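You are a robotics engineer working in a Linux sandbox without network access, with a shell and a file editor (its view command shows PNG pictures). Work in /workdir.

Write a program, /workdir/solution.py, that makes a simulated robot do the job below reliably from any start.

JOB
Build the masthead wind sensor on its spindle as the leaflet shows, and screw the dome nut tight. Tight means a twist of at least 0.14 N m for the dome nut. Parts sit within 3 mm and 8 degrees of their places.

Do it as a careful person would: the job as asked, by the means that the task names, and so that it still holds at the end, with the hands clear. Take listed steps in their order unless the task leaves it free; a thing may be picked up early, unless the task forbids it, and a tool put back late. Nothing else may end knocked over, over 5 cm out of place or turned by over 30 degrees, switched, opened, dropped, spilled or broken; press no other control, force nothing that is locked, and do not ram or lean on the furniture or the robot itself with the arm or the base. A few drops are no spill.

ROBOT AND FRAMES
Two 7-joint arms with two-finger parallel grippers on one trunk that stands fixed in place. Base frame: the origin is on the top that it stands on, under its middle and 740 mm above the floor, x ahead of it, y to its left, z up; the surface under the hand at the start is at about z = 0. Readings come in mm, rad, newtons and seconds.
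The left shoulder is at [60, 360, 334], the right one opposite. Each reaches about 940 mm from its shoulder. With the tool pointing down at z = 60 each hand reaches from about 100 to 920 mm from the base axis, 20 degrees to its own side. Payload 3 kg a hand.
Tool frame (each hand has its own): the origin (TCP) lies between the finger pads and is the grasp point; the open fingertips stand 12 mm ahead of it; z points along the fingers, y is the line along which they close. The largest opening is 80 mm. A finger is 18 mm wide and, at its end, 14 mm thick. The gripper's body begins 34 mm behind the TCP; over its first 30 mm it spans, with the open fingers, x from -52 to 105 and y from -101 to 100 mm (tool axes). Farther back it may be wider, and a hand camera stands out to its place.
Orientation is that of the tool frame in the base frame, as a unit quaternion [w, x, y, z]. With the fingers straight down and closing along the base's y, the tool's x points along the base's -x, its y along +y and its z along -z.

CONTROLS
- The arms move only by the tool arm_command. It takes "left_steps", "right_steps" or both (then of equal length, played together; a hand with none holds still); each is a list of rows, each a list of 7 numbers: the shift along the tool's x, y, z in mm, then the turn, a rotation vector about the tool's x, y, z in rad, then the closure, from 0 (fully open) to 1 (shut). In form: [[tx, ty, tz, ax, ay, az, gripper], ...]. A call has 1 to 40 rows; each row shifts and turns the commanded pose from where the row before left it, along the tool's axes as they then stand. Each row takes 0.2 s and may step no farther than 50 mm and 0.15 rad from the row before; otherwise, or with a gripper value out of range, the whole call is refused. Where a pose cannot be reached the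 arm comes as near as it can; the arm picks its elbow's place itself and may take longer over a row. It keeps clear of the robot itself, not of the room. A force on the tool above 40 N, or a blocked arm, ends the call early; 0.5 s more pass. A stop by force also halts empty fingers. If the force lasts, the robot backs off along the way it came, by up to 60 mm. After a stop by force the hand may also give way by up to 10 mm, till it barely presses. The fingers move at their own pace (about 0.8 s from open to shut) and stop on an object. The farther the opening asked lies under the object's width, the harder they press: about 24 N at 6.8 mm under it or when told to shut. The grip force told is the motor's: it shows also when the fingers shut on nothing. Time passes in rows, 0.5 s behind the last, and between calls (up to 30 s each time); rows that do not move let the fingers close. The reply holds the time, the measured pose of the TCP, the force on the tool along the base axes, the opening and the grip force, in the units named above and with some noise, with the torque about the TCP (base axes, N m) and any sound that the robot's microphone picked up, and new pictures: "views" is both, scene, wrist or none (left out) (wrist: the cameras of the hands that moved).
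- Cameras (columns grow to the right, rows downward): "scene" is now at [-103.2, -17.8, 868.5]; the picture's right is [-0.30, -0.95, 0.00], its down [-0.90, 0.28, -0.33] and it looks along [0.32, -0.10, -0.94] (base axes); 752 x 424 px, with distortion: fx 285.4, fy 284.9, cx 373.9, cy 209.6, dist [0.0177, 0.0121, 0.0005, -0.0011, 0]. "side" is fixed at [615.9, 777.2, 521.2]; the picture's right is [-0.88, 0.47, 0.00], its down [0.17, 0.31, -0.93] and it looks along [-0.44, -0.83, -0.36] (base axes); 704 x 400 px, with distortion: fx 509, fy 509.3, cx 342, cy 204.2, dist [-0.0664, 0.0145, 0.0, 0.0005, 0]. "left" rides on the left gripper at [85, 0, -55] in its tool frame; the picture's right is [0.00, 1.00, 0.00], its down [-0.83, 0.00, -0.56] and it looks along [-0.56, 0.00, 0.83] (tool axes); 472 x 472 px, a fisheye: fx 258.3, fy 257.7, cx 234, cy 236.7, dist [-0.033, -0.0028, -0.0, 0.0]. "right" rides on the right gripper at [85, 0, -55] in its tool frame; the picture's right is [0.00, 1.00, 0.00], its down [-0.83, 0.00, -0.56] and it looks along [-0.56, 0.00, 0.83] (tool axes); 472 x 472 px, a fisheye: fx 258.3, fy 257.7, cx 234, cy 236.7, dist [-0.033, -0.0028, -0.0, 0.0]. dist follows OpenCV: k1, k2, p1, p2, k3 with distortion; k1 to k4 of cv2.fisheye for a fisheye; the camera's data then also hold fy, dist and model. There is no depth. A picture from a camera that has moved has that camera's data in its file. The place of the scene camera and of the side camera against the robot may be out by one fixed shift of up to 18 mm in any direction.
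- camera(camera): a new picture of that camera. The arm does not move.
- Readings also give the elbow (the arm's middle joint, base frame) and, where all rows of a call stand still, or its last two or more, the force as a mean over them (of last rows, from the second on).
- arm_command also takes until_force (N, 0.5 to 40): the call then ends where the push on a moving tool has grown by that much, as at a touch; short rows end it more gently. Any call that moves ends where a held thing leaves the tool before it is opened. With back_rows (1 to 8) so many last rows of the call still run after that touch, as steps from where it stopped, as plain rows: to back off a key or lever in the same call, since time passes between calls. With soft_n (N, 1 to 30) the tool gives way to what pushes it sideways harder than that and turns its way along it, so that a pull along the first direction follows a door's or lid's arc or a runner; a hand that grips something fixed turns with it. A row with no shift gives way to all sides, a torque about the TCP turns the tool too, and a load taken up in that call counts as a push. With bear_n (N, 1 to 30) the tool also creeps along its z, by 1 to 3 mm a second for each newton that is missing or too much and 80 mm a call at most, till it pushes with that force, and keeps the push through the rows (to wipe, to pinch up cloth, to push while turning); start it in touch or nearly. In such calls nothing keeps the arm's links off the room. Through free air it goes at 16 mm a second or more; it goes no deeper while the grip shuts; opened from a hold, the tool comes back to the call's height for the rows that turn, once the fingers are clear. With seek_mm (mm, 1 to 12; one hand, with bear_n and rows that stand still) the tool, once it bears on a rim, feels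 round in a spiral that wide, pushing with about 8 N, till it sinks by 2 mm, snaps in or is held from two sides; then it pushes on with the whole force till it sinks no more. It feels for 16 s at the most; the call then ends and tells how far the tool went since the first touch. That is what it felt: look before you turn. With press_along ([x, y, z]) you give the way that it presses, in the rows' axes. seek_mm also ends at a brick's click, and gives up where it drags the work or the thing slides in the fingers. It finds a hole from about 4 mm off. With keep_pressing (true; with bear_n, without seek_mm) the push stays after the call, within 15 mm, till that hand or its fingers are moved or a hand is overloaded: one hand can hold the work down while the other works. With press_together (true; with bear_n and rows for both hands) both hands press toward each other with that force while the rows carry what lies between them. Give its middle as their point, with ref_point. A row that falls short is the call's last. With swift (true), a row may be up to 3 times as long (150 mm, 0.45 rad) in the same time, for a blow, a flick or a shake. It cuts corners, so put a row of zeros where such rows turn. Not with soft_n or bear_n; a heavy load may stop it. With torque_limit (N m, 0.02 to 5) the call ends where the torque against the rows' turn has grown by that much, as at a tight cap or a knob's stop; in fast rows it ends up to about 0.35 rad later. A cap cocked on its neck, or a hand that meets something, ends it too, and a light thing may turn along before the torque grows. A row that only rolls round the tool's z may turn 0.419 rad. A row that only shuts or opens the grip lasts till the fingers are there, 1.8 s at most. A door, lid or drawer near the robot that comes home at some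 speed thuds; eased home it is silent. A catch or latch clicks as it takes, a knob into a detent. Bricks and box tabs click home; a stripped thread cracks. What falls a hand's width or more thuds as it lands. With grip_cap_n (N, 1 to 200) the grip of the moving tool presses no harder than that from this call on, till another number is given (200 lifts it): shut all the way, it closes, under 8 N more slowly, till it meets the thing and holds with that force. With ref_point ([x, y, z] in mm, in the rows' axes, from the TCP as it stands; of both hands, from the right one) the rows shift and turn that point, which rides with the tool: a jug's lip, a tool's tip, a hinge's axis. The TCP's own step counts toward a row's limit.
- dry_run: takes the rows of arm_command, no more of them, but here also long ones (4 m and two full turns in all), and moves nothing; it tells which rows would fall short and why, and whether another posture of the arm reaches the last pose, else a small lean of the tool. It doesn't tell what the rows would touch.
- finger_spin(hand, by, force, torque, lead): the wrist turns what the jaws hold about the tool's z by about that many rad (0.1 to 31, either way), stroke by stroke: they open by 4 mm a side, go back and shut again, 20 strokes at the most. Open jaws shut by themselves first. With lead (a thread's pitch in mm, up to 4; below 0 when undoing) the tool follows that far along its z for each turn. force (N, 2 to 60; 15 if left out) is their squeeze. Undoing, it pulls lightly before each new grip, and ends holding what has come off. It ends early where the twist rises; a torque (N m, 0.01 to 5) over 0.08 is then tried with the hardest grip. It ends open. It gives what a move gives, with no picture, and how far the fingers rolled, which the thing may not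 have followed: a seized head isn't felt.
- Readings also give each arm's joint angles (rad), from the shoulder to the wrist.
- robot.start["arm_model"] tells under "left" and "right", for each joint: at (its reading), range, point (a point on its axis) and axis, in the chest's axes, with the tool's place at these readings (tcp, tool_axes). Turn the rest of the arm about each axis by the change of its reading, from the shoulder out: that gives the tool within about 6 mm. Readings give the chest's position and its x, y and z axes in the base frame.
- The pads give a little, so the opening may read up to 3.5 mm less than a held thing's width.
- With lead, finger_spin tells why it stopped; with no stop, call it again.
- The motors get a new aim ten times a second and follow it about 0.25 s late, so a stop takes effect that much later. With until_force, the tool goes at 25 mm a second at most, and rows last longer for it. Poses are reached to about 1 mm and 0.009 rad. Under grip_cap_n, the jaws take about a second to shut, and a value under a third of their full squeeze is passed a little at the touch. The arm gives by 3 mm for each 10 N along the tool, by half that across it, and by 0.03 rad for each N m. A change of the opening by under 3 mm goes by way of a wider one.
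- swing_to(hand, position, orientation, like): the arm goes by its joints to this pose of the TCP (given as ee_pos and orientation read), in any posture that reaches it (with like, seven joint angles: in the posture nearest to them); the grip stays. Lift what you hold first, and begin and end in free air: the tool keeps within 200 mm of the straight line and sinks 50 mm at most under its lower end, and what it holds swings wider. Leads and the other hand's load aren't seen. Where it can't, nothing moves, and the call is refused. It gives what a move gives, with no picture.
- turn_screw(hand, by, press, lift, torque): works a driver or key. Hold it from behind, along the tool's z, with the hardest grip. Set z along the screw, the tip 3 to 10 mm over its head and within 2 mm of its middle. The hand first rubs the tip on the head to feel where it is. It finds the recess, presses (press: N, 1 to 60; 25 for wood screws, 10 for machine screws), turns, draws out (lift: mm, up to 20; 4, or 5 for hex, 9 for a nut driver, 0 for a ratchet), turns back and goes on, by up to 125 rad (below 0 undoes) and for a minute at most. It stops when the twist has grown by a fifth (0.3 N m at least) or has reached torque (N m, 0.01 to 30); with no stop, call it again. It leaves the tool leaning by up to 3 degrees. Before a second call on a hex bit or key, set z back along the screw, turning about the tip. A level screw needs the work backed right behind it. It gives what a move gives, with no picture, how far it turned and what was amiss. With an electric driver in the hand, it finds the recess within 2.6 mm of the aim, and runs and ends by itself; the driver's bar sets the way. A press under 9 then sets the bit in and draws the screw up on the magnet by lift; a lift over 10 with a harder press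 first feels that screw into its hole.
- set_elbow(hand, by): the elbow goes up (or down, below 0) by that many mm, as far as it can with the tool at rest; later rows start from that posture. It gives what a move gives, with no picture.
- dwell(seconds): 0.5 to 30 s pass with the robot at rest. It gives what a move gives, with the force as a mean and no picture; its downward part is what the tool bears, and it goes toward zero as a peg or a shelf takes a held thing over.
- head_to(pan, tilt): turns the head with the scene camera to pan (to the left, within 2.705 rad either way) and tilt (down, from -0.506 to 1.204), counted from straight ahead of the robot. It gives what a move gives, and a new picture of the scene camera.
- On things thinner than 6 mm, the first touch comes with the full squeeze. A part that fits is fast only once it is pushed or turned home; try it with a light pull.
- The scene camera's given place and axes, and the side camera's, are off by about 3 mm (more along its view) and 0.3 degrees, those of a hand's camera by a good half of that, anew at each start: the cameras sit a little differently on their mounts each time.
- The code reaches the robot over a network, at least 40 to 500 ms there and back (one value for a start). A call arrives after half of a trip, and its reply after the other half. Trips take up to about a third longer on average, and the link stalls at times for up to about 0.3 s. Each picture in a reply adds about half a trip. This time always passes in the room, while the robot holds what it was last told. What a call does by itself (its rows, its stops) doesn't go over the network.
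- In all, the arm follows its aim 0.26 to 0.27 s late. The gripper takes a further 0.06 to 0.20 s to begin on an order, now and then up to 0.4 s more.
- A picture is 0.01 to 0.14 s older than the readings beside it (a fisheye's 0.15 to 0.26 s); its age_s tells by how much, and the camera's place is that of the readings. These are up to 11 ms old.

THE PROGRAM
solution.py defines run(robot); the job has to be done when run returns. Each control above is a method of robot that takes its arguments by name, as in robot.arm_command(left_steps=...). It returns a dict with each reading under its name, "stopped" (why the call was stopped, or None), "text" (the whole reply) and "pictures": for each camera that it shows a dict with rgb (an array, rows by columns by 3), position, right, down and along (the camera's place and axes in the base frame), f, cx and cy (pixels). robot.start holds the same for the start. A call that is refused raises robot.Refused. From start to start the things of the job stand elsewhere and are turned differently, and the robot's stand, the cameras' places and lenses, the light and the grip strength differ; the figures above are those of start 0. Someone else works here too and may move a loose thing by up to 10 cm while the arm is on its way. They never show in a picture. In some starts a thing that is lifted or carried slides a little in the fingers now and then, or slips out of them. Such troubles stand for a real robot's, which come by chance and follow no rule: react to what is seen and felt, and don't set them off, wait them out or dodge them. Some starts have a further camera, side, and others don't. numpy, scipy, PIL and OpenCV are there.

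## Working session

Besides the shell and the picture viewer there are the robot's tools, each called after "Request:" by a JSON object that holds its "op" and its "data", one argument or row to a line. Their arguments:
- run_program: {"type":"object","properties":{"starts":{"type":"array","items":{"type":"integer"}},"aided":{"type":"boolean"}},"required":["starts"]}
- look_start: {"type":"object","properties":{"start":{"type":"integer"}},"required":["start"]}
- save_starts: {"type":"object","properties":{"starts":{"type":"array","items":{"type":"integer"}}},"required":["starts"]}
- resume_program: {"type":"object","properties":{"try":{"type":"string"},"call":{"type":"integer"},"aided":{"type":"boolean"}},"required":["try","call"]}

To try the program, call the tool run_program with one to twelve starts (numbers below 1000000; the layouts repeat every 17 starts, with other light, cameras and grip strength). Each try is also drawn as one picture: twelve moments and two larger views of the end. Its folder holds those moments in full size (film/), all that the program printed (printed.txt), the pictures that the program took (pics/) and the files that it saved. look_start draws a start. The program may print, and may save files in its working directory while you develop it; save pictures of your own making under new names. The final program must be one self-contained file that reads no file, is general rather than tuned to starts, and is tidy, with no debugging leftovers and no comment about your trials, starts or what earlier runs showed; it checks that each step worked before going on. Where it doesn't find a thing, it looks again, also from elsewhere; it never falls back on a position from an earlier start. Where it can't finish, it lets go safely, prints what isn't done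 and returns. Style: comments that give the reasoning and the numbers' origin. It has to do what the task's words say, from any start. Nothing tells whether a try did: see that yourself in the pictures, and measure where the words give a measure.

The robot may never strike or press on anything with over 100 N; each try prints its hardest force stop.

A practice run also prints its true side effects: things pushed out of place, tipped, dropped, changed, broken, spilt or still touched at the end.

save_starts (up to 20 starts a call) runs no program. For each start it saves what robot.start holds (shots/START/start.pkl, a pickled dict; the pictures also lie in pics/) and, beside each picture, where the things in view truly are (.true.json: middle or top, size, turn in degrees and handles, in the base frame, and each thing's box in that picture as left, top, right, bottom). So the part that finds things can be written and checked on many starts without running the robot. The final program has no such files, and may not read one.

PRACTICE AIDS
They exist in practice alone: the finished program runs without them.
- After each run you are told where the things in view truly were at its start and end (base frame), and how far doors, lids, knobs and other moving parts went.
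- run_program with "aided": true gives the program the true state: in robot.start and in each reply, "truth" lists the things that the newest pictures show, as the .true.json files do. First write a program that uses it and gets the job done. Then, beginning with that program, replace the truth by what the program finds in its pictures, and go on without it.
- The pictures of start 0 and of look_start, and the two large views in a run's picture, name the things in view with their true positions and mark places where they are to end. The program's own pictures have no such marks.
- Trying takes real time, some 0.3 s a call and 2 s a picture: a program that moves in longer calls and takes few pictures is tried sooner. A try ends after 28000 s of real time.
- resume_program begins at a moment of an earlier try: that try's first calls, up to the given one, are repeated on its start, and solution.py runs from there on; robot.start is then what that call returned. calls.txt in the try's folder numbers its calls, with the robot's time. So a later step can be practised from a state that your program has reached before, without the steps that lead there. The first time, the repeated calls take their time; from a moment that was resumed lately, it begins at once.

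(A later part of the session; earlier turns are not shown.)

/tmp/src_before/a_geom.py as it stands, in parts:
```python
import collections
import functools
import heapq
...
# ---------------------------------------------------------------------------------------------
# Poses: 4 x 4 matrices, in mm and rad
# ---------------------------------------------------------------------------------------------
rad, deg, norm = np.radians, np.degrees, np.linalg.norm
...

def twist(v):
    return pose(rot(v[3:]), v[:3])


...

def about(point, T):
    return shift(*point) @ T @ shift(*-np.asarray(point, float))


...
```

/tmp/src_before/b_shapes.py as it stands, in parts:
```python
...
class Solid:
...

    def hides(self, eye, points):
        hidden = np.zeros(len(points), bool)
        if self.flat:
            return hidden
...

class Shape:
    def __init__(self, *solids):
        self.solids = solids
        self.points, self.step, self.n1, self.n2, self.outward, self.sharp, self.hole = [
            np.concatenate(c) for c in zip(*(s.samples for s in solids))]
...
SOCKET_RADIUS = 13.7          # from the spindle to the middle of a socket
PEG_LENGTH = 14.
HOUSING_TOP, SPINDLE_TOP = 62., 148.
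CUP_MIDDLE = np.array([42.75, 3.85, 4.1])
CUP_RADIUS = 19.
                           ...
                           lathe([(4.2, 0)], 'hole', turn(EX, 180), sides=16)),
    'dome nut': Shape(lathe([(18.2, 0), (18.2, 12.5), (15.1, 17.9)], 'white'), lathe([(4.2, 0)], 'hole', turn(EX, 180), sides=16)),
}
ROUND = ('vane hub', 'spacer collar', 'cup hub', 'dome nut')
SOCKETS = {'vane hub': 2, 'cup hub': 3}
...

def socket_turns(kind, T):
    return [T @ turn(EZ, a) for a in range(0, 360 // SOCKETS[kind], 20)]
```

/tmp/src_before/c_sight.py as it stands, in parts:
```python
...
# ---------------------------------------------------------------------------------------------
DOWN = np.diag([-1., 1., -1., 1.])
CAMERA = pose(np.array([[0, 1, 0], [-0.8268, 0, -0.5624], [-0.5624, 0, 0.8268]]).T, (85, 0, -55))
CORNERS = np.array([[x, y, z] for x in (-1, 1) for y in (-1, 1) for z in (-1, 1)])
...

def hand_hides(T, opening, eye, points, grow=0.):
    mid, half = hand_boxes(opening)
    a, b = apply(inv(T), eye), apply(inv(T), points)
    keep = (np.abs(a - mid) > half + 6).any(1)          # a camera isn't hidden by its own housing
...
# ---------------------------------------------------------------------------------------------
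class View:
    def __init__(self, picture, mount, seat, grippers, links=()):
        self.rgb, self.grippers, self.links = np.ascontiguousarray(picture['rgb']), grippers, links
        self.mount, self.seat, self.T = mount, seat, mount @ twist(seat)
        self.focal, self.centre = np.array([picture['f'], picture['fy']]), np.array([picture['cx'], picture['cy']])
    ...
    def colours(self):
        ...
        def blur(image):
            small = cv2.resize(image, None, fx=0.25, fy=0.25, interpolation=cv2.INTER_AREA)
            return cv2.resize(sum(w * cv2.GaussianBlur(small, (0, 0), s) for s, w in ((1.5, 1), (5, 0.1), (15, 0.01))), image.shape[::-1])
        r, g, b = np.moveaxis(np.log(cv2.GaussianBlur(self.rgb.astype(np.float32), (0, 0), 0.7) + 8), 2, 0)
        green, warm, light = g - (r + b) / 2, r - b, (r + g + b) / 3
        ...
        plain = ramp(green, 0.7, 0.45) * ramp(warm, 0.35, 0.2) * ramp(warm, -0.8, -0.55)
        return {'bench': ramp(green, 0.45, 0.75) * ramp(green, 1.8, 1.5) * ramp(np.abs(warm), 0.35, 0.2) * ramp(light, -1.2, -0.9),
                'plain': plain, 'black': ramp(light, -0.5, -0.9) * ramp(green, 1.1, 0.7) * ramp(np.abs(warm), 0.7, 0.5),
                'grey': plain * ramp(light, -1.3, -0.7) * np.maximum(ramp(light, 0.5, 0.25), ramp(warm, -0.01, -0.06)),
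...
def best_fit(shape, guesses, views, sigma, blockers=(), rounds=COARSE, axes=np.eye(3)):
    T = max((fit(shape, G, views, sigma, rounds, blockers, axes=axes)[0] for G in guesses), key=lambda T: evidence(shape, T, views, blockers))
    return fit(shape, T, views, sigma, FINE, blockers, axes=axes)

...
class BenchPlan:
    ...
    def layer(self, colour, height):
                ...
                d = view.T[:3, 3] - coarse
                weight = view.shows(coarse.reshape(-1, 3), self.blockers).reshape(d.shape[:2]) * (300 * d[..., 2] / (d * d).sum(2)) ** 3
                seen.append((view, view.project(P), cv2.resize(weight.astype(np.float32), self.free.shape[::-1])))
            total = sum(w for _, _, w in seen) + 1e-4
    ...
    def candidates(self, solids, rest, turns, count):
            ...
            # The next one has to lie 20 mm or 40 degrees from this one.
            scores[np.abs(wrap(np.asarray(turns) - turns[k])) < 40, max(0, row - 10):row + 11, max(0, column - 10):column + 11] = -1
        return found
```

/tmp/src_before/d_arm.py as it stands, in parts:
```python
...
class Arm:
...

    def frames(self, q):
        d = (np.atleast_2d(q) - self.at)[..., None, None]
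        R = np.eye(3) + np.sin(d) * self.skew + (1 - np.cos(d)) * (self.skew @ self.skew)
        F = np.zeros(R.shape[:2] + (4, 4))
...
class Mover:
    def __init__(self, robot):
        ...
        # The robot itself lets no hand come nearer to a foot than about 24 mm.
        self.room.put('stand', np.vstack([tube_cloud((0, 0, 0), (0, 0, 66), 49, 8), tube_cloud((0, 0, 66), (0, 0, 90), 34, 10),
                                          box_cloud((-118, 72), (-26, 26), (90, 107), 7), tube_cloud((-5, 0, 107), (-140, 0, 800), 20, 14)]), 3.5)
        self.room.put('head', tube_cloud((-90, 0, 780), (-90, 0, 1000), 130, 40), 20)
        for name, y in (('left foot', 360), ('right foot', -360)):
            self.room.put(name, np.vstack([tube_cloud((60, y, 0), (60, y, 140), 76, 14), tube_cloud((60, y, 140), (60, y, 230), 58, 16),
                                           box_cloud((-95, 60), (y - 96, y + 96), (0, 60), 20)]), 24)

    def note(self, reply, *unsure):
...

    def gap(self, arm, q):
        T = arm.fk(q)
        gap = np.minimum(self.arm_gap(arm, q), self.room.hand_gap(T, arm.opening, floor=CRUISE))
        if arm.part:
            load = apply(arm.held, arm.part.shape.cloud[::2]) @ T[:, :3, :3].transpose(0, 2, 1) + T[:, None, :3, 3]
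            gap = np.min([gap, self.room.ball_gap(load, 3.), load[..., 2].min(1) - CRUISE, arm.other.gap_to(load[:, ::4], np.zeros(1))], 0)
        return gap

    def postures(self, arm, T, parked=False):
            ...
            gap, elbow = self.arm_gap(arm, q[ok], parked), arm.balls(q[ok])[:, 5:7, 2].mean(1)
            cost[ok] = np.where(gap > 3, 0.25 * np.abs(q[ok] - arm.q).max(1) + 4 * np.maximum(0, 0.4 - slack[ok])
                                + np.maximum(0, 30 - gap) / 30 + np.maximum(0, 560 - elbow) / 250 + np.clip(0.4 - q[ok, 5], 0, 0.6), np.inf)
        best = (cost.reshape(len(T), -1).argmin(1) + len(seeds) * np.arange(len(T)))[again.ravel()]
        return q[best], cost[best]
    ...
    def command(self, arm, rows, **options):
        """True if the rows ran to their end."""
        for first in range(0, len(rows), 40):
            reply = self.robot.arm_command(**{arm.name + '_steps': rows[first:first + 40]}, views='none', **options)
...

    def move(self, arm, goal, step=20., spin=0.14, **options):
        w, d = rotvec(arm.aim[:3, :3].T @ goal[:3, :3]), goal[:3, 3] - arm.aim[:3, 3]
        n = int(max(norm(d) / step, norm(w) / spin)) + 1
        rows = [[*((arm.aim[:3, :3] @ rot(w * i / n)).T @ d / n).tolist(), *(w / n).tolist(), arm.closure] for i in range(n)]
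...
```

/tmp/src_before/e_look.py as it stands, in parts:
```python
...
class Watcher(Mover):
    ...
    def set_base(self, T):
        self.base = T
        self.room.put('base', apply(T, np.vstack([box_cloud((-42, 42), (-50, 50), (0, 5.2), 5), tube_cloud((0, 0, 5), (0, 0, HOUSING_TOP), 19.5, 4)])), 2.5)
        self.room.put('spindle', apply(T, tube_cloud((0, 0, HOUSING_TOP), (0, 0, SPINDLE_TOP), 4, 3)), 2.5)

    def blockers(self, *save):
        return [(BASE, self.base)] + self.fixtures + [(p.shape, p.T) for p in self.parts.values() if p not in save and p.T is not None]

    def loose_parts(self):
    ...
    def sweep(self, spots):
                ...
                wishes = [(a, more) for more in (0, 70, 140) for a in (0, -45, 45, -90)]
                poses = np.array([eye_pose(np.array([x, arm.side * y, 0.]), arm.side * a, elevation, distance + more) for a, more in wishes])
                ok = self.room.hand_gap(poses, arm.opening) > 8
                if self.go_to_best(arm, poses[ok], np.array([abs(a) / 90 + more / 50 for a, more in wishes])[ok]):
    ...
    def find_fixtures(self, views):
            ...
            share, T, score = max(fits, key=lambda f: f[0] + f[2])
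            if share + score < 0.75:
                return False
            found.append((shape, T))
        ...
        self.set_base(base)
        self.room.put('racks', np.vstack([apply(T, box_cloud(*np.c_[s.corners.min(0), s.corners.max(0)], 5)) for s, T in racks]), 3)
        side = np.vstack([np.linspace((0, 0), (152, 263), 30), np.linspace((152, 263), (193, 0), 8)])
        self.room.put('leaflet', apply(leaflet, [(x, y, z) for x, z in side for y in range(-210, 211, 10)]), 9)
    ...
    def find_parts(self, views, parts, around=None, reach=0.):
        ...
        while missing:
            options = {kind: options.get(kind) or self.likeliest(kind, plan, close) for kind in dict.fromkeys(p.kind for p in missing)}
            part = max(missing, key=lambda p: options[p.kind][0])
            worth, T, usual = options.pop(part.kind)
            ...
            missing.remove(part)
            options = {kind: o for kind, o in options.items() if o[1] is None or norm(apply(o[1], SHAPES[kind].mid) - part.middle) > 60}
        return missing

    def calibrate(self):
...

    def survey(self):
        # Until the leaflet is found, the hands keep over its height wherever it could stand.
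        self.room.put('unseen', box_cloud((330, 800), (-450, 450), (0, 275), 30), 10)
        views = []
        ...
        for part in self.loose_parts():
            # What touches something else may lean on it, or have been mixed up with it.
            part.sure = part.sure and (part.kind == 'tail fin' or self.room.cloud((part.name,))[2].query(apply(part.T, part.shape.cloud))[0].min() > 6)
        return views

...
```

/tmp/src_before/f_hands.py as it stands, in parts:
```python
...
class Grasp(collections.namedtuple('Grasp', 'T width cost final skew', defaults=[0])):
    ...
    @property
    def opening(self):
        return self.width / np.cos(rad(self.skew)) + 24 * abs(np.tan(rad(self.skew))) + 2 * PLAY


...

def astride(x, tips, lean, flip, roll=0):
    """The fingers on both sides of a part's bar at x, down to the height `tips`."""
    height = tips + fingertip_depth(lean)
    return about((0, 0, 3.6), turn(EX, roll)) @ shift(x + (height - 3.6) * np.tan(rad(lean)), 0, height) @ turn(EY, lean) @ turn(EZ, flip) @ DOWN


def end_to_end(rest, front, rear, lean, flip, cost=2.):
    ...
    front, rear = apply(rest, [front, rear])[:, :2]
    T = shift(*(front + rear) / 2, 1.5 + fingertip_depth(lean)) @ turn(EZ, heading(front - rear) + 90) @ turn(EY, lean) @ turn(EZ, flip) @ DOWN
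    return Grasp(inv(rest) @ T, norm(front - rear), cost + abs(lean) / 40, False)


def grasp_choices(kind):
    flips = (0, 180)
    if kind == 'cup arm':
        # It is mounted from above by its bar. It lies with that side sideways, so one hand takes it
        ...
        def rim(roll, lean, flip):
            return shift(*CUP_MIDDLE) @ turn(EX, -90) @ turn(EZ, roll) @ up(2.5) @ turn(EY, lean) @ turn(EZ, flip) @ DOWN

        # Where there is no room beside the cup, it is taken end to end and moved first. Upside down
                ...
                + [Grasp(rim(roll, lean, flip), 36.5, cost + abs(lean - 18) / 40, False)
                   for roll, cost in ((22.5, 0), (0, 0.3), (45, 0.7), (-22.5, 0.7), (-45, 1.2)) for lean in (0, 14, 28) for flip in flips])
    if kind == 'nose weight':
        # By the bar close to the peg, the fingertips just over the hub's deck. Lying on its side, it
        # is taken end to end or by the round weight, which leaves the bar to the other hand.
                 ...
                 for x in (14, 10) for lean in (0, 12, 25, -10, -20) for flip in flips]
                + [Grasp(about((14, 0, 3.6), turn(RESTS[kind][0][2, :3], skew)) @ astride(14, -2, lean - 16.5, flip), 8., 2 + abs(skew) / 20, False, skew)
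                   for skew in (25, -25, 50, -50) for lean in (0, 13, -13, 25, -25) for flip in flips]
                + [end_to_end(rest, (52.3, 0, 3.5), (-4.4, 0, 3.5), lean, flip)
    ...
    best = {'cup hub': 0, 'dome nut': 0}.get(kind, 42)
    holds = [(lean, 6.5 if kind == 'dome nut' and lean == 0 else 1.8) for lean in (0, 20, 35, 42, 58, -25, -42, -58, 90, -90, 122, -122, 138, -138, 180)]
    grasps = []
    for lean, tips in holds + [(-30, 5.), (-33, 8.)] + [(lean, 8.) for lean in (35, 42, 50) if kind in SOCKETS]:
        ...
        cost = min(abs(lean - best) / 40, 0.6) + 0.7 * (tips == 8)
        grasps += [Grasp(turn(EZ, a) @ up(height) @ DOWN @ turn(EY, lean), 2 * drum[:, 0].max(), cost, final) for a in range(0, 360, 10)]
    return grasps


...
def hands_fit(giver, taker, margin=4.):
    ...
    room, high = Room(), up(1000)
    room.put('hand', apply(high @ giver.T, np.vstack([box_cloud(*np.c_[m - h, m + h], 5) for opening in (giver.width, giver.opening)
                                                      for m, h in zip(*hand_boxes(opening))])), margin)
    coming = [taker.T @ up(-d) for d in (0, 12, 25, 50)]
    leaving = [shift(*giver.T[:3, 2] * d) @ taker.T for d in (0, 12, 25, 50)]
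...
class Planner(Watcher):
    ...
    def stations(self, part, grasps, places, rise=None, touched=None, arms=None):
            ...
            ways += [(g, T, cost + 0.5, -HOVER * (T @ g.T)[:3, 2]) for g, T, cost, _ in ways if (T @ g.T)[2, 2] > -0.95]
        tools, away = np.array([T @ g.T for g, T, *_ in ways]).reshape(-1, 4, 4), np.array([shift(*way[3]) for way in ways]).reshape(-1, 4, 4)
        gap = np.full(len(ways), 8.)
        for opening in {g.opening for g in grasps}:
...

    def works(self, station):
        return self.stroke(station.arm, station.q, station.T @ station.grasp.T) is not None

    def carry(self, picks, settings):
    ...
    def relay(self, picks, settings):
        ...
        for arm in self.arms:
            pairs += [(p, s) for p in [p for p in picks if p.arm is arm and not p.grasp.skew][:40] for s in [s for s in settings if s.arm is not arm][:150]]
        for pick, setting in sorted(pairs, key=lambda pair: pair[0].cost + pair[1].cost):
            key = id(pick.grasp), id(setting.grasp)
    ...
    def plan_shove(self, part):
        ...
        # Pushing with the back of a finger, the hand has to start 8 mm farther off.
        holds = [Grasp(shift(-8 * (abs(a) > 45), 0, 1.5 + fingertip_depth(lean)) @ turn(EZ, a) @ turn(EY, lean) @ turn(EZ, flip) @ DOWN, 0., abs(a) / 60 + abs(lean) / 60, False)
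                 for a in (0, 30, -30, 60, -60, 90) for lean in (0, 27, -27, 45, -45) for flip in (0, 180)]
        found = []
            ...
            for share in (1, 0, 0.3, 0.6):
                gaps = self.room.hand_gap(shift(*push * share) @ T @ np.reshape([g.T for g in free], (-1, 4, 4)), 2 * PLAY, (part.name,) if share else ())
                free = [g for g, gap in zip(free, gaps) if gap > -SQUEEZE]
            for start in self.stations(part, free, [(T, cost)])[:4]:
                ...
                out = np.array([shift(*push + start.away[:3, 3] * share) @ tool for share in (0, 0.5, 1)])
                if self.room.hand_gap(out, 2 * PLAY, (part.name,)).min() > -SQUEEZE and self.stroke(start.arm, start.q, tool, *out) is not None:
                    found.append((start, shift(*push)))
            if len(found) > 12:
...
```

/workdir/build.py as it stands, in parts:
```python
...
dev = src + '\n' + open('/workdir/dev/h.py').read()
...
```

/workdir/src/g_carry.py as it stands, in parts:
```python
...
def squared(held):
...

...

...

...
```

```bash
cd /workdir/dev; cat > /tmp/tidy1.py <<'E'
import sys; sys.path.insert(0, '/workdir/dev')
from ed import *
A, B, C, D, E, F, G, H = 'a_geom.py b_shapes.py c_sight.py d_arm.py e_look.py f_hands.py g_carry.py h_job.py'.split()

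sub(A, "import collections\n", '''"""Builds the masthead wind sensor on its spindle, in the leaflet's order, and tightens the dome nut.

All measuring is done with the two hand cameras: colours tell roughly where a thing lies, and its
shape is then fitted to the edges in the pictures. The base, seen from several sides, tells how the
cameras sit on the hands. For each part a grasp is planned from which it can go straight down into
its place; if no one hand can do that, the part changes hands or is laid down anew. It is lined up
in both cameras, lowered by feel, and looked at after it is let go. When a step fails, the hands are
freed, the part is looked for again, and the step is planned anew.

The layers, each built on the one before: Mover (arms), Watcher (cameras), Planner (grasps),
Handler (carrying), Builder (the job). Lengths are in mm; angles are in degrees, save for joint
angles and rotation vectors. A cost only ranks choices, and 1 is about one slight drawback.
"""
import collections
''')
sub(A, "# Poses: 4 x 4 matrices, in mm and rad\n", "# Poses, as 4 x 4 matrices, and clouds of points on simple bodies\n")
sub(A, "def twist(v):\n", 'def twist(v):\n    """The pose of a 6-vector: a shift and a rotation vector."""\n')
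sub(A, "def about(point, T):\n", 'def about(point, T):\n    """The turn T, about that point instead of the origin."""\n')

sub(B, """    'dome nut': Shape(lathe([(18.2, 0), (18.2, 12.5), (15.1, 17.9)], 'white'), lathe([(4.2, 0)], 'hole', turn(EX, 180), sides=16)),
""", """    'dome nut': Shape(lathe([(18.2, 0), (18.2, 12.5), (15.1, 17.9)], 'white'),
                      lathe([(4.2, 0)], 'hole', turn(EX, 180), sides=16)),
""")
sub(B, "    def hides(self, eye, points):\n", '    def hides(self, eye, points):\n        """For which points the line of sight passes through the solid."""\n')
sub(B, "class Shape:\n    def __init__", 'class Shape:\n    """A thing: its solids, the samples along their edges, and a cloud with a point every 3 mm."""\n\n    def __init__')
sub(B, "def socket_turns(kind, T):\n", 'def socket_turns(kind, T):\n    """Guesses for the turn of a hub, which only its sockets tell; a fit pulls in from 10 degrees."""\n')

sub(C, """            return cv2.resize(sum(w * cv2.GaussianBlur(small, (0, 0), s) for s, w in ((1.5, 1), (5, 0.1), (15, 0.01))), image.shape[::-1])
""", """            spread = sum(w * cv2.GaussianBlur(small, (0, 0), s) for s, w in ((1.5, 1), (5, 0.1), (15, 0.01)))
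            return cv2.resize(spread, image.shape[::-1])
""")
sub(C, """        return {'bench': ramp(green, 0.45, 0.75) * ramp(green, 1.8, 1.5) * ramp(np.abs(warm), 0.35, 0.2) * ramp(light, -1.2, -0.9),
""", """        benchlike = ramp(green, 0.45, 0.75) * ramp(green, 1.8, 1.5) * ramp(np.abs(warm), 0.35, 0.2)
        return {'bench': benchlike * ramp(light, -1.2, -0.9),
""")
sub(C, """    T = max((fit(shape, G, views, sigma, rounds, blockers, axes=axes)[0] for G in guesses), key=lambda T: evidence(shape, T, views, blockers))
""", """    fits = [fit(shape, G, views, sigma, rounds, blockers, axes=axes)[0] for G in guesses]
    T = max(fits, key=lambda T: evidence(shape, T, views, blockers))
""")
sub(C, """                weight = view.shows(coarse.reshape(-1, 3), self.blockers).reshape(d.shape[:2]) * (300 * d[..., 2] / (d * d).sum(2)) ** 3
""", """                shown = view.shows(coarse.reshape(-1, 3), self.blockers).reshape(d.shape[:2])
                weight = shown * (300 * d[..., 2] / (d * d).sum(2)) ** 3
""")
sub(C, """            scores[np.abs(wrap(np.asarray(turns) - turns[k])) < 40, max(0, row - 10):row + 11, max(0, column - 10):column + 11] = -1
""", """            alike = np.abs(wrap(np.asarray(turns) - turns[k])) < 40
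            scores[alike, max(0, row - 10):row + 11, max(0, column - 10):column + 11] = -1
""")
sub(C, "CAMERA = pose(", "# The hand camera's nominal place and axes, from the robot's description.\nCAMERA = pose(")
sub(C, "DOWN = np.diag([-1., 1., -1., 1.])\n", "DOWN = np.diag([-1., 1., -1., 1.])      # the fingers straight down\n")
sub(C, "def hand_hides(T, opening, eye, points, grow=0.):\n", 'def hand_hides(T, opening, eye, points, grow=0.):\n    """Which points a gripper at pose T, grown by so many mm, hides from the eye."""\n')
sub(C, "class View:\n    def __init__", 'class View:\n    """A fisheye picture, the pose T of its camera, and the grippers and links that may be in it."""\n\n    def __init__')

sub(D, """        self.room.put('stand', np.vstack([tube_cloud((0, 0, 0), (0, 0, 66), 49, 8), tube_cloud((0, 0, 66), (0, 0, 90), 34, 10),
                                          box_cloud((-118, 72), (-26, 26), (90, 107), 7), tube_cloud((-5, 0, 107), (-140, 0, 800), 20, 14)]), 3.5)
""", """        stand = [tube_cloud((0, 0, 0), (0, 0, 66), 49, 8), tube_cloud((0, 0, 66), (0, 0, 90), 34, 10),
                 box_cloud((-118, 72), (-26, 26), (90, 107), 7), tube_cloud((-5, 0, 107), (-140, 0, 800), 20, 14)]
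        self.room.put('stand', np.vstack(stand), 3.5)
""")
sub(D, """            self.room.put(name, np.vstack([tube_cloud((60, y, 0), (60, y, 140), 76, 14), tube_cloud((60, y, 140), (60, y, 230), 58, 16),
                                           box_cloud((-95, 60), (y - 96, y + 96), (0, 60), 20)]), 24)
""", """            foot = [tube_cloud((60, y, 0), (60, y, 140), 76, 14), tube_cloud((60, y, 140), (60, y, 230), 58, 16),
                    box_cloud((-95, 60), (y - 96, y + 96), (0, 60), 20)]
            self.room.put(name, np.vstack(foot), 24)
""")
sub(D, """            gap = np.min([gap, self.room.ball_gap(load, 3.), load[..., 2].min(1) - CRUISE, arm.other.gap_to(load[:, ::4], np.zeros(1))], 0)
""", """            gap = np.min([gap, self.room.ball_gap(load, 3.), load[..., 2].min(1) - CRUISE,
                          arm.other.gap_to(load[:, ::4], np.zeros(1))], 0)
""")
sub(D, """            cost[ok] = np.where(gap > 3, 0.25 * np.abs(q[ok] - arm.q).max(1) + 4 * np.maximum(0, 0.4 - slack[ok])
                                + np.maximum(0, 30 - gap) / 30 + np.maximum(0, 560 - elbow) / 250 + np.clip(0.4 - q[ok, 5], 0, 0.6), np.inf)
""", """            drawbacks = (0.25 * np.abs(q[ok] - arm.q).max(1) + 4 * np.maximum(0, 0.4 - slack[ok]) + np.maximum(0, 30 - gap) / 30
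                         + np.maximum(0, 560 - elbow) / 250 + np.clip(0.4 - q[ok, 5], 0, 0.6))
            cost[ok] = np.where(gap > 3, drawbacks, np.inf)
""")
sub(D, "    def gap(self, arm, q):\n", '    def gap(self, arm, q):\n        """The least distance of the links, the hand and its load from anything, in free air."""\n')
sub(D, "    def frames(self, q):\n", '    def frames(self, q):\n        """For each posture, how each joint has moved what lies beyond it since the model\'s own posture."""\n')
sub(D, "    def move(self, arm, goal, step=20., spin=0.14, **options):\n", '    def move(self, arm, goal, step=20., spin=0.14, **options):\n        """Straight rows to the goal, each within the robot\'s limits of 50 mm and 0.15 rad. True if they ran to their end."""\n')
sub(D, '        """True if the rows ran to their end."""\n', '        """Send the rows, 40 to a call. True if they ran to their end."""\n')

sub(E, """        self.room.put('base', apply(T, np.vstack([box_cloud((-42, 42), (-50, 50), (0, 5.2), 5), tube_cloud((0, 0, 5), (0, 0, HOUSING_TOP), 19.5, 4)])), 2.5)
""", """        plate, housing = box_cloud((-42, 42), (-50, 50), (0, 5.2), 5), tube_cloud((0, 0, 5), (0, 0, HOUSING_TOP), 19.5, 4)
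        self.room.put('base', apply(T, np.vstack([plate, housing])), 2.5)
""")
sub(E, """        return [(BASE, self.base)] + self.fixtures + [(p.shape, p.T) for p in self.parts.values() if p not in save and p.T is not None]
""", """        \"\"\"(shape, pose) of all known things that may hide something, save these parts.\"\"\"
        parts = [(p.shape, p.T) for p in self.parts.values() if p not in save and p.T is not None]
        return [(BASE, self.base)] + self.fixtures + parts
""")
sub(E, """                poses = np.array([eye_pose(np.array([x, arm.side * y, 0.]), arm.side * a, elevation, distance + more) for a, more in wishes])
""", """                spot = np.array([x, arm.side * y, 0.])
                poses = np.array([eye_pose(spot, arm.side * a, elevation, distance + more) for a, more in wishes])
""")
sub(E, """        self.room.put('racks', np.vstack([apply(T, box_cloud(*np.c_[s.corners.min(0), s.corners.max(0)], 5)) for s, T in racks]), 3)
""", """        skins = [apply(T, box_cloud(*np.c_[s.corners.min(0), s.corners.max(0)], 5)) for s, T in racks]
        self.room.put('racks', np.vstack(skins), 3)
""")
sub(E, """            options = {kind: options.get(kind) or self.likeliest(kind, plan, close) for kind in dict.fromkeys(p.kind for p in missing)}
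""", """            kinds = dict.fromkeys(p.kind for p in missing)
            options = {kind: options.get(kind) or self.likeliest(kind, plan, close) for kind in kinds}
""")
sub(E, """            options = {kind: o for kind, o in options.items() if o[1] is None or norm(apply(o[1], SHAPES[kind].mid) - part.middle) > 60}
""", """            options = {kind: o for kind, o in options.items()
                       if o[1] is None or norm(apply(o[1], SHAPES[kind].mid) - part.middle) > 60}
""")
sub(E, """            # What touches something else may lean on it, or have been mixed up with it.
            part.sure = part.sure and (part.kind == 'tail fin' or self.room.cloud((part.name,))[2].query(apply(part.T, part.shape.cloud))[0].min() > 6)
""", """            if part.sure and part.kind != 'tail fin':
                # What touches something else may lean on it, or have been mixed up with it.
                *_, others = self.room.cloud((part.name,))
                part.sure = others.query(apply(part.T, part.shape.cloud))[0].min() > 6
""")
sub(E, "            if share + score < 0.75:\n", "            if share + score < 0.75:        # each is about 0.5 or more for a thing that is there\n")
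sub(E, "    def survey(self):\n", '    def survey(self):\n        """Find what stands on the bench, then the parts, and then the cameras\' seats."""\n')

sub(F, """    return about((0, 0, 3.6), turn(EX, roll)) @ shift(x + (height - 3.6) * np.tan(rad(lean)), 0, height) @ turn(EY, lean) @ turn(EZ, flip) @ DOWN
""", """    place = shift(x + (height - BAR_AXIS[2]) * np.tan(rad(lean)), 0, height)
    return about(BAR_AXIS, turn(EX, roll)) @ place @ leaning(lean, flip)
""")
sub(F, """def astride(x, tips, lean, flip, roll=0):
""", """def leaning(lean, flip):
    \"\"\"The fingers down, leaning in their own plane; `flip` is 180 for the camera on the other side.\"\"\"
    return turn(EY, lean) @ turn(EZ, flip) @ DOWN


def astride(x, tips, lean, flip, roll=0):
""")
sub(F, """    T = shift(*(front + rear) / 2, 1.5 + fingertip_depth(lean)) @ turn(EZ, heading(front - rear) + 90) @ turn(EY, lean) @ turn(EZ, flip) @ DOWN
""", """    T = shift(*(front + rear) / 2, 1.5 + fingertip_depth(lean)) @ turn(EZ, heading(front - rear) + 90) @ leaning(lean, flip)
""")
sub(F, "@ up(2.5) @ turn(EY, lean) @ turn(EZ, flip) @ DOWN\n", "@ up(2.5) @ leaning(lean, flip)\n")
sub(F, """                   for roll, cost in ((22.5, 0), (0, 0.3), (45, 0.7), (-22.5, 0.7), (-45, 1.2)) for lean in (0, 14, 28) for flip in flips])
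""", """                   for roll, cost in ((22.5, 0), (0, 0.3), (45, 0.7), (-22.5, 0.7), (-45, 1.2))
                   for lean in (0, 14, 28) for flip in flips])
""")
sub(F, """                + [Grasp(about((14, 0, 3.6), turn(RESTS[kind][0][2, :3], skew)) @ astride(14, -2, lean - 16.5, flip), 8., 2 + abs(skew) / 20, False, skew)
""", """                + [Grasp(about(BAR_AXIS + 14 * EX, turn(RESTS[kind][0][2, :3], skew)) @ astride(14, -2, lean - 16.5, flip),
                         8., 2 + abs(skew) / 20, False, skew)
""")
sub(F, """    holds = [(lean, 6.5 if kind == 'dome nut' and lean == 0 else 1.8) for lean in (0, 20, 35, 42, 58, -25, -42, -58, 90, -90, 122, -122, 138, -138, 180)]
""", """    leans = (0, 20, 35, 42, 58, -25, -42, -58, 90, -90, 122, -122, 138, -138, 180)      # beyond 58, for a part that has toppled
    holds = [(lean, 6.5 if kind == 'dome nut' and lean == 0 else 1.8) for lean in leans]
""")
sub(F, """        grasps += [Grasp(turn(EZ, a) @ up(height) @ DOWN @ turn(EY, lean), 2 * drum[:, 0].max(), cost, final) for a in range(0, 360, 10)]
""", """        grasps += [Grasp(turn(EZ, a) @ up(height) @ DOWN @ turn(EY, lean), 2 * drum[:, 0].max(), cost, final)
                   for a in range(0, 360, 10)]
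""")
sub(F, """    room.put('hand', apply(high @ giver.T, np.vstack([box_cloud(*np.c_[m - h, m + h], 5) for opening in (giver.width, giver.opening)
                                                      for m, h in zip(*hand_boxes(opening))])), margin)
""", """    boxes = [box for opening in (giver.width, giver.opening) for box in zip(*hand_boxes(opening))]
    room.put('hand', apply(high @ giver.T, np.vstack([box_cloud(*np.c_[m - h, m + h], 5) for m, h in boxes])), margin)
""")
sub(F, """        tools, away = np.array([T @ g.T for g, T, *_ in ways]).reshape(-1, 4, 4), np.array([shift(*way[3]) for way in ways]).reshape(-1, 4, 4)
""", """        tools = np.reshape([T @ g.T for g, T, *_ in ways], (-1, 4, 4))
        away = np.reshape([shift(*way[3]) for way in ways], (-1, 4, 4))
""")
sub(F, """            pairs += [(p, s) for p in [p for p in picks if p.arm is arm and not p.grasp.skew][:40] for s in [s for s in settings if s.arm is not arm][:150]]
""", """            gives, takes = [p for p in picks if p.arm is arm and not p.grasp.skew], [s for s in settings if s.arm is not arm]
            pairs += [(p, s) for p in gives[:40] for s in takes[:150]]
""")
sub(F, """        holds = [Grasp(shift(-8 * (abs(a) > 45), 0, 1.5 + fingertip_depth(lean)) @ turn(EZ, a) @ turn(EY, lean) @ turn(EZ, flip) @ DOWN, 0., abs(a) / 60 + abs(lean) / 60, False)
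""", """        holds = [Grasp(shift(-8 * (abs(a) > 45), 0, 1.5 + fingertip_depth(lean)) @ turn(EZ, a) @ leaning(lean, flip),
                       0., abs(a) / 60 + abs(lean) / 60, False)
""")
sub(F, """                gaps = self.room.hand_gap(shift(*push * share) @ T @ np.reshape([g.T for g in free], (-1, 4, 4)), 2 * PLAY, (part.name,) if share else ())
""", """                tools = shift(*push * share) @ T @ np.reshape([g.T for g in free], (-1, 4, 4))
                gaps = self.room.hand_gap(tools, 2 * PLAY, (part.name,) if share else ())
""")
sub(F, """                if self.room.hand_gap(out, 2 * PLAY, (part.name,)).min() > -SQUEEZE and self.stroke(start.arm, start.q, tool, *out) is not None:
""", """                if (self.room.hand_gap(out, 2 * PLAY, (part.name,)).min() > -SQUEEZE
                        and self.stroke(start.arm, start.q, tool, *out) is not None):
""")
sub(F, "    def works(self, station):\n", '    def works(self, station):\n        """Whether the arm can go straight from the station\'s place in free air to the part."""\n')
sub(F, "def grasp_choices(kind):\n", 'def grasp_choices(kind):\n    """All the grasps that come into question; places and widths follow from the part\'s sizes."""\n')
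sub(F, "    def opening(self):\n", '    def opening(self):\n        """At a slant, the finger\'s width (18 mm, and 3 to spare on each side) takes up room as well."""\n')
sub(B, "PEG_LENGTH = 14.\n", "PEG_LENGTH = 14.\nBAR_AXIS = np.array([0, 0, 3.6])        # a point on the middle line of a pegged part's bar\n")

sub(G, "apply(held, (0, 0, 3.6))[1]", "apply(held, BAR_AXIS)[1]")
sub(G, """            slid = [arm.T @ shift(x, 0, z) @ turn(EY, a) @ arm.held for a in (0, 15, -15, 35, -35) for x, z in ((0, 0), (6, 0), (-6, 0), (0, 6))]
""", """            slid = [arm.T @ shift(x, 0, z) @ turn(EY, a) @ arm.held
                    for a in (0, 15, -15, 35, -35) for x, z in ((0, 0), (6, 0), (-6, 0), (0, 6))]
""")
sub(G, """            settings = self.stations(part, [grasp], self.spare_places(part, [(up(height) @ T, c) for T, c in rests]), HOVER, arms=[arm])
            for setting in filter(self.works, settings[:10]):
""", """            places = self.spare_places(part, [(up(height) @ T, cost) for T, cost in rests])
            for setting in filter(self.works, self.stations(part, [grasp], places, HOVER, arms=[arm])[:10]):
""")
sub(G, "    def take(self, part, pick):\n", '    def take(self, part, pick):\n        """Look at the part from right over it, go down to it by feel, and grip it."""\n')
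sub(G, "    def hand_over(self, part, station, standoff, grasp):\n", '    def hand_over(self, part, station, standoff, grasp):\n        """The taker stops 45 mm short, where both cameras see how the part sits in the giver\'s fingers."""\n')
sub(G, "    def set_down(self, setting):\n", '    def set_down(self, setting):\n        """Lower the held part until it touches the bench, and let go."""\n')
sub(G, "    def shove(self, part, start, push):\n", '    def shove(self, part, start, push):\n        """Go down behind the part and push it along the bench; a loose part takes under 1 N."""\n')

sub(H, """        \"\"\"A plan to move the part to open bench: if possible to lie there in its usual way, even if it must change hands for that.\"\"\"
""", """        \"\"\"A plan to move the part to open bench. If possible it is to lie there in its usual way,
        even if it must change hands for that.\"\"\"
""")
sub(H, """        vane = [(kind, self.headings['vane hub'] + a + off) for kind, a in (('nose weight', 180), ('tail fin', 0)) for off in (-15, 0, 15)]
        for hub, arms in (('vane hub', vane), ('cup hub', [('cup arm', a) for a in range(0, 360, 30)])):
            self.reserved[hub] = np.vstack([apply(self.seat_of(hub, a) @ socket_pose(self.parts[hub], 0), SHAPES[kind].cloud[::2]) for kind, a in arms])
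""", """        fin = self.headings['vane hub']
        vane = [(kind, a + off) for kind, a in (('nose weight', fin + 180), ('tail fin', fin)) for off in (-15, 0, 15)]
        for hub, arms in (('vane hub', vane), ('cup hub', [('cup arm', a) for a in range(0, 360, 30)])):
            socket = socket_pose(self.parts[hub], 0)
            self.reserved[hub] = np.vstack([apply(self.seat_of(hub, a) @ socket, SHAPES[kind].cloud[::2]) for kind, a in arms])
""")
sub(H, """        \"\"\"The vane is reckoned to turn by 15 degrees while it is built, the cup wheel by any angle.\"\"\"""",
"""        \"\"\"Note the room that the hubs' arms will take up. The vane is reckoned to turn by 15 degrees
        while it is built, the cup wheel by any angle.\"\"\"""")
sub(H, """                turned, better = best_fit(shape, [self.seat_of(hub.kind, yaw + a) for a in turns], views, sigma, blockers, COARSE[1:])
""", """                guesses = [self.seat_of(hub.kind, yaw + a) for a in turns]
                turned, better = best_fit(shape, guesses, views, sigma, blockers, COARSE[1:])
""")
sub(H, """        for p in [part] + [p for p in self.parts.values() if p.mounted and part.kind in HUB_OF and HUB_OF.get(p.kind) == HUB_OF[part.kind]]:
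""", """        neighbours = self.arms_on(self.parts[HUB_OF[part.kind]]) if part.kind in HUB_OF else []
        for p in [part] + neighbours:
""")
sub(H, """        room = {a: min(130, norm((apply(about(axis, turn(EZ, a)), points) - spot)[:, :2], axis=1).min()) - abs(a) / 8 for a in range(-150, 151, 15)}
""", """        # 130 mm is room enough for the hand's body; of two turns that give as much, the smaller is better.
        room = {a: min(130, norm((apply(about(axis, turn(EZ, a)), points) - spot)[:, :2], axis=1).min()) - abs(a) / 8
                for a in range(-150, 151, 15)}
""")
sub(H, """        forks = sorted(((pick, p.hub) for p in arms for pick in self.picks(p)), key=lambda fork: fork[0].cost)[:30] if turns else []
        for a in turns:
            for pick, hub in forks:
""", """        forks = sorted(((pick, p.hub) for p in arms if turns for pick in self.picks(p)), key=lambda fork: fork[0].cost)
        for a in turns:
            for pick, hub in forks[:30]:
""")
sub(H, """                if (self.room.hand_gap(np.array(way + out), pick.grasp.opening, (hub.name, *(p.name for p in self.arms_on(hub)))).min() > 0
""", """                rotor = (hub.name, *(p.name for p in self.arms_on(hub)))
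                if (self.room.hand_gap(np.array(way + out), pick.grasp.opening, rotor).min() > 0
""")
sub(H, """            square = shift(*self.base[:2, 3], max(arm.T[2, 3], SEATS['dome nut'] + NUT_HOLD + 1)) @ turn(EZ, heading(-arm.T[:3, 0])) @ DOWN
""", """            height = max(arm.T[2, 3], SEATS['dome nut'] + NUT_HOLD + 1)
            square = shift(*self.base[:2, 3], height) @ turn(EZ, heading(-arm.T[:3, 0])) @ DOWN
""")
sub(H, """    print('Not done: ' + ', '.join(undone) if undone else f'The sensor is built; the dome nut is tight at {builder.twist:.2f} N m.')
""", """    if undone:
        print('Not done: ' + ', '.join(undone) + '.')
    else:
        print(f'The sensor is built; the dome nut is tight at {builder.twist:.2f} N m.')
""")
E
python3 /tmp/tidy1.py; cd ..; python3 build.py final;  awk 'length > 130 {print FNR": "$0}' solution.py; wc -l solution.py; cat dev/t11.py
```

```text
2147 solution.py
"""offline: whole job on the 17 layouts"""
from t8 import *
for n in map(int, sys.argv[1:]):
    job = setup(n); job.__class__ = Dry; job.robot.Refused = Setback; job.story = []; job.target = None; t0 = time.process_time()
    job.robot.last = None
    job.prepare(); print(f'L{n}', 'prep', job.story, job.headings['vane hub'])
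    for name in KIT:
        ok, story = trial(job, job.parts[name])
        if not ok or 'cup arm' in name or '|' in story: print('  ', 'ok  ' if ok else 'FAIL', name, story, flush=True)
```

```bash
cd /workdir/dev; cat sv.py | head -30; cat t13.py | head -30; ls ../runs/035_start67 | head -40
```

```text
import sys; sys.path.insert(0, '/workdir/dev')
from fake import *
import glob
def survey_data(n):
    d = unkeep(glob.glob(f'/workdir/runs/01[89]_start{n + 17}/survey.pkl')[0]); return d['vs'], load_start(n)['truth']
from t8 import *
import json
def view(run, name, job):
    d = json.load(open(f'/workdir/runs/{run}/pics/{name}.json')); d['rgb'] = np.array(Image.open(f'/workdir/runs/{run}/pics/{name}.png').convert('RGB'))
    M = pose(np.array([d['right'], d['down'], d['along']]).T, d['position']); arm = getattr(job, name.split('_')[1])
    return View(d, M, np.zeros(6), [(M @ inv(CAMERA), 18)])
if __name__ == '__main__':
    job = restore(Builder, None, '/workdir/runs/030_start66/ck_cuparm2.pkl')
    vs = [view('034_start66', n, job) for n in ('401_left', '405_left')]
    v, c = job.parts['vane hub'], job.parts['cup hub']
    job.set_rotor(v, job.seat_of('vane hub', 11.6)); job.set_rotor(c, job.seat_of('cup hub', 60))
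    job.measure_rotors(vs); job.measure_rotors(vs)
    sheet('/workdir/v/a.png', [overlay(w, [(p.shape, p.T) for p in job.parts.values() if p.mounted and p.kind in HUB_OF], job.base[:3, 3] + 90 * EZ, 260, 600) for w in vs], 2)
calls.txt
ck_cuparm1.pkl
ck_cuparm2.pkl
ck_cuparm3.pkl
ck_cuphub.pkl
ck_end.pkl
ck_noseweight.pkl
ck_nut_on.pkl
ck_prepared.pkl
ck_spacercollar.pkl
ck_survey.pkl
ck_tailfin.pkl
ck_tight.pkl
ck_vanehub.pkl
cuparm1.png
cuparm2.png
cuparm3.png
cuphub.png
film
film.png
last.png
log.txt
noseweight.png
pics
prepared.png
printed.txt
solution.py
spacercollar.png
tailfin.png
v0041_search.pkl
v0082_inspect.pkl
v0086_hover.pkl
v0101_inspect.pkl
v0109_hover.pkl
v0126_inspect.pkl
v0132_hover.pkl
v0144_held.pkl
v0151_placed.pkl
v0159_hover.pkl
v0171_held.pkl
```

```bash
cd /workdir/dev; (timeout 550 python3 t11.py 0 4 > /tmp/t11a.txt 2>&1 & timeout 550 python3 t11.py 13 15 > /tmp/t11b.txt 2>&1; wait); cat /tmp/t11a.txt /tmp/t11b.txt
```

```text
L0 prep [] 90
   ok   cup arm 1 r1.8(l17 w36)>l0.3(l0 w7)  [4s]
   ok   cup arm 2 l1.4(l7 w36)>r0.3(l0 w7)  [3s]
   ok   cup arm 3 l1.4(l2 w36)>r0.8(l10 w7)  [4s]
L4 prep ['spacer collar:l1.0(l42 w38)-l1.9(l42 w38) aside'] 90
   ok   nose weight l2.5(l21 w7)-l3.3(l1 w7) aside | l3.8(l30 w57)>r1.5(l0 w8)  [29s]
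   ok   cup arm 1 l1.9(l14 w36)>r1.3(l20 w7)  [4s]
   ok   cup arm 2 l5.4(l12 w68)-l5.4(l12 w68) aside | l0.4(l7 w36)>r0.3(l0 w7)  [9s]
   ok   cup arm 3 r2.1(l14 w36)>l1.2(l20 w7)  [4s]
L13 prep ['cup arm 1:r0.7(l7 w36)-r1.9(l7 w36) aside', 'dome nut:r0.7(l0 w36)-r2.2(l0 w36) aside'] 90
   ok   nose weight r6.3(l25 w8)-r7.5(l25 w8) aside | r1.5(l29 w8)-r0.9(l12 w8)  [6s]
   ok   cup arm 1 r0.4(l7 w36)>l0.2(l0 w7)  [5s]
   ok   cup arm 2 r1.1(l14 w36)-r2.2(l14 w36) aside | r0.5(l7 w36)>l0.3(l0 w7)  [12s]
   ok   cup arm 3 r0.5(l7 w36)>l0.3(l0 w7)  [4s]
L15 prep [] 90
   ok   spacer collar r4.9(l30 w38)-r3.2(l30 w38) aside | r0.2(l42 w38)-r1.2(l42 w38)  [18s]
   ok   cup arm 1 r0.6(l7 w36)>l0.3(l0 w7)  [4s]
   ok   cup arm 2 r2.0(l7 w36)>l0.6(l0 w7)  [4s]
   ok   cup arm 3 r0.7(l2 w36)>l0.7(l10 w7)  [3s]
```

```bash
cd /workdir/dev; cat > t17.py <<'E'
from t8 import *
from sv import survey_data
for n in range(0, 17, 2):
    vs, truth = survey_data(n)
    views = vs[:4] if isinstance(vs, list) else vs
    plan, half_turn, found, out = BenchPlan(views, *BENCH), np.arange(-90, 90, 5), [], []
    for shape, solid, turns in ((LEAFLET, block((0, 70), (-210, 210), (0, 1), 'plain'), np.arange(-45, 46, 3)), (BASE, block((-42, 42), (-50, 50), (0, 5), 'plain'), half_turn), *[(rack, rack.solids[0], half_turn) for rack in RACKS[::-1]]):
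        fits = [(share, *fit(shape, T, views, (6, 6, 0.01, 0.01, 0.01, 4), COARSE, found)) for share, T in plan.candidates([solid], np.eye(4), turns, 2)]
        share, T, score = max(fits, key=lambda f: f[0] + f[2]); found.append((shape, T)); plan.take_out(shape, T); out.append((round(float(share), 2), round(float(score), 2)))
    print(n, len(vs), out, flush=True)
E
python3 t17.py
```

```text
0 6 [(0.52, 0.7), (0.93, 0.64), (0.66, 0.78), (0.78, 0.71)]
2 6 [(0.44, 0.69), (0.95, 0.66), (0.86, 0.7), (0.69, 0.66)]
4 6 [(0.47, 0.66), (0.9, 0.75), (0.67, 0.69), (0.77, 0.82)]
6 6 [(0.52, 0.71), (0.91, 0.81), (0.86, 0.68), (0.76, 0.73)]
8 6 [(0.44, 0.65), (0.93, 0.79), (0.87, 0.62), (0.76, 0.75)]
10 6 [(0.53, 0.76), (0.94, 0.8), (0.83, 0.68), (0.8, 0.76)]
12 6 [(0.57, 0.62), (0.86, 0.61), (0.69, 0.65), (0.75, 0.64)]
14 6 [(0.47, 0.71), (0.89, 0.75), (0.77, 0.65), (0.77, 0.75)]
16 6 [(0.48, 0.61), (0.76, 0.66), (0.82, 0.46), (0.72, 0.54)]
```

```bash
cd /workdir/dev; cat > t18.py <<'E'
from t8 import *
from sv import survey_data
fix = pickle.load(open('fix.pkl', 'rb')); tiles = []
for n in range(17):
    vs, truth = survey_data(n); T = fix[n][1][0]
    u, v = np.meshgrid(np.linspace(210, -210, 400), np.linspace(1, 0, 280))
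    P = apply(T, np.stack([152 * v, u, 263 * v], -1).reshape(-1, 3))
    best = max(vs, key=lambda w: w.shows(P[::97]).mean() * 1000 - norm(w.T[:3, 3] - P.mean(0)))
    tiles.append(read(best.rgb, best.project(P).reshape(280, 400, 2)))
tiles += [tiles[0] * 0] * 3
Image.fromarray(np.vstack([np.hstack(tiles[i:i + 4]) for i in range(0, 20, 4)])).save('/workdir/v/leaf_all.png')
E
python3 t18.py; grep -n "'racks'" ../src/*.py
```

```text
../src/e_look.py:111:        self.room.put('racks', np.vstack(skins), 3)
```

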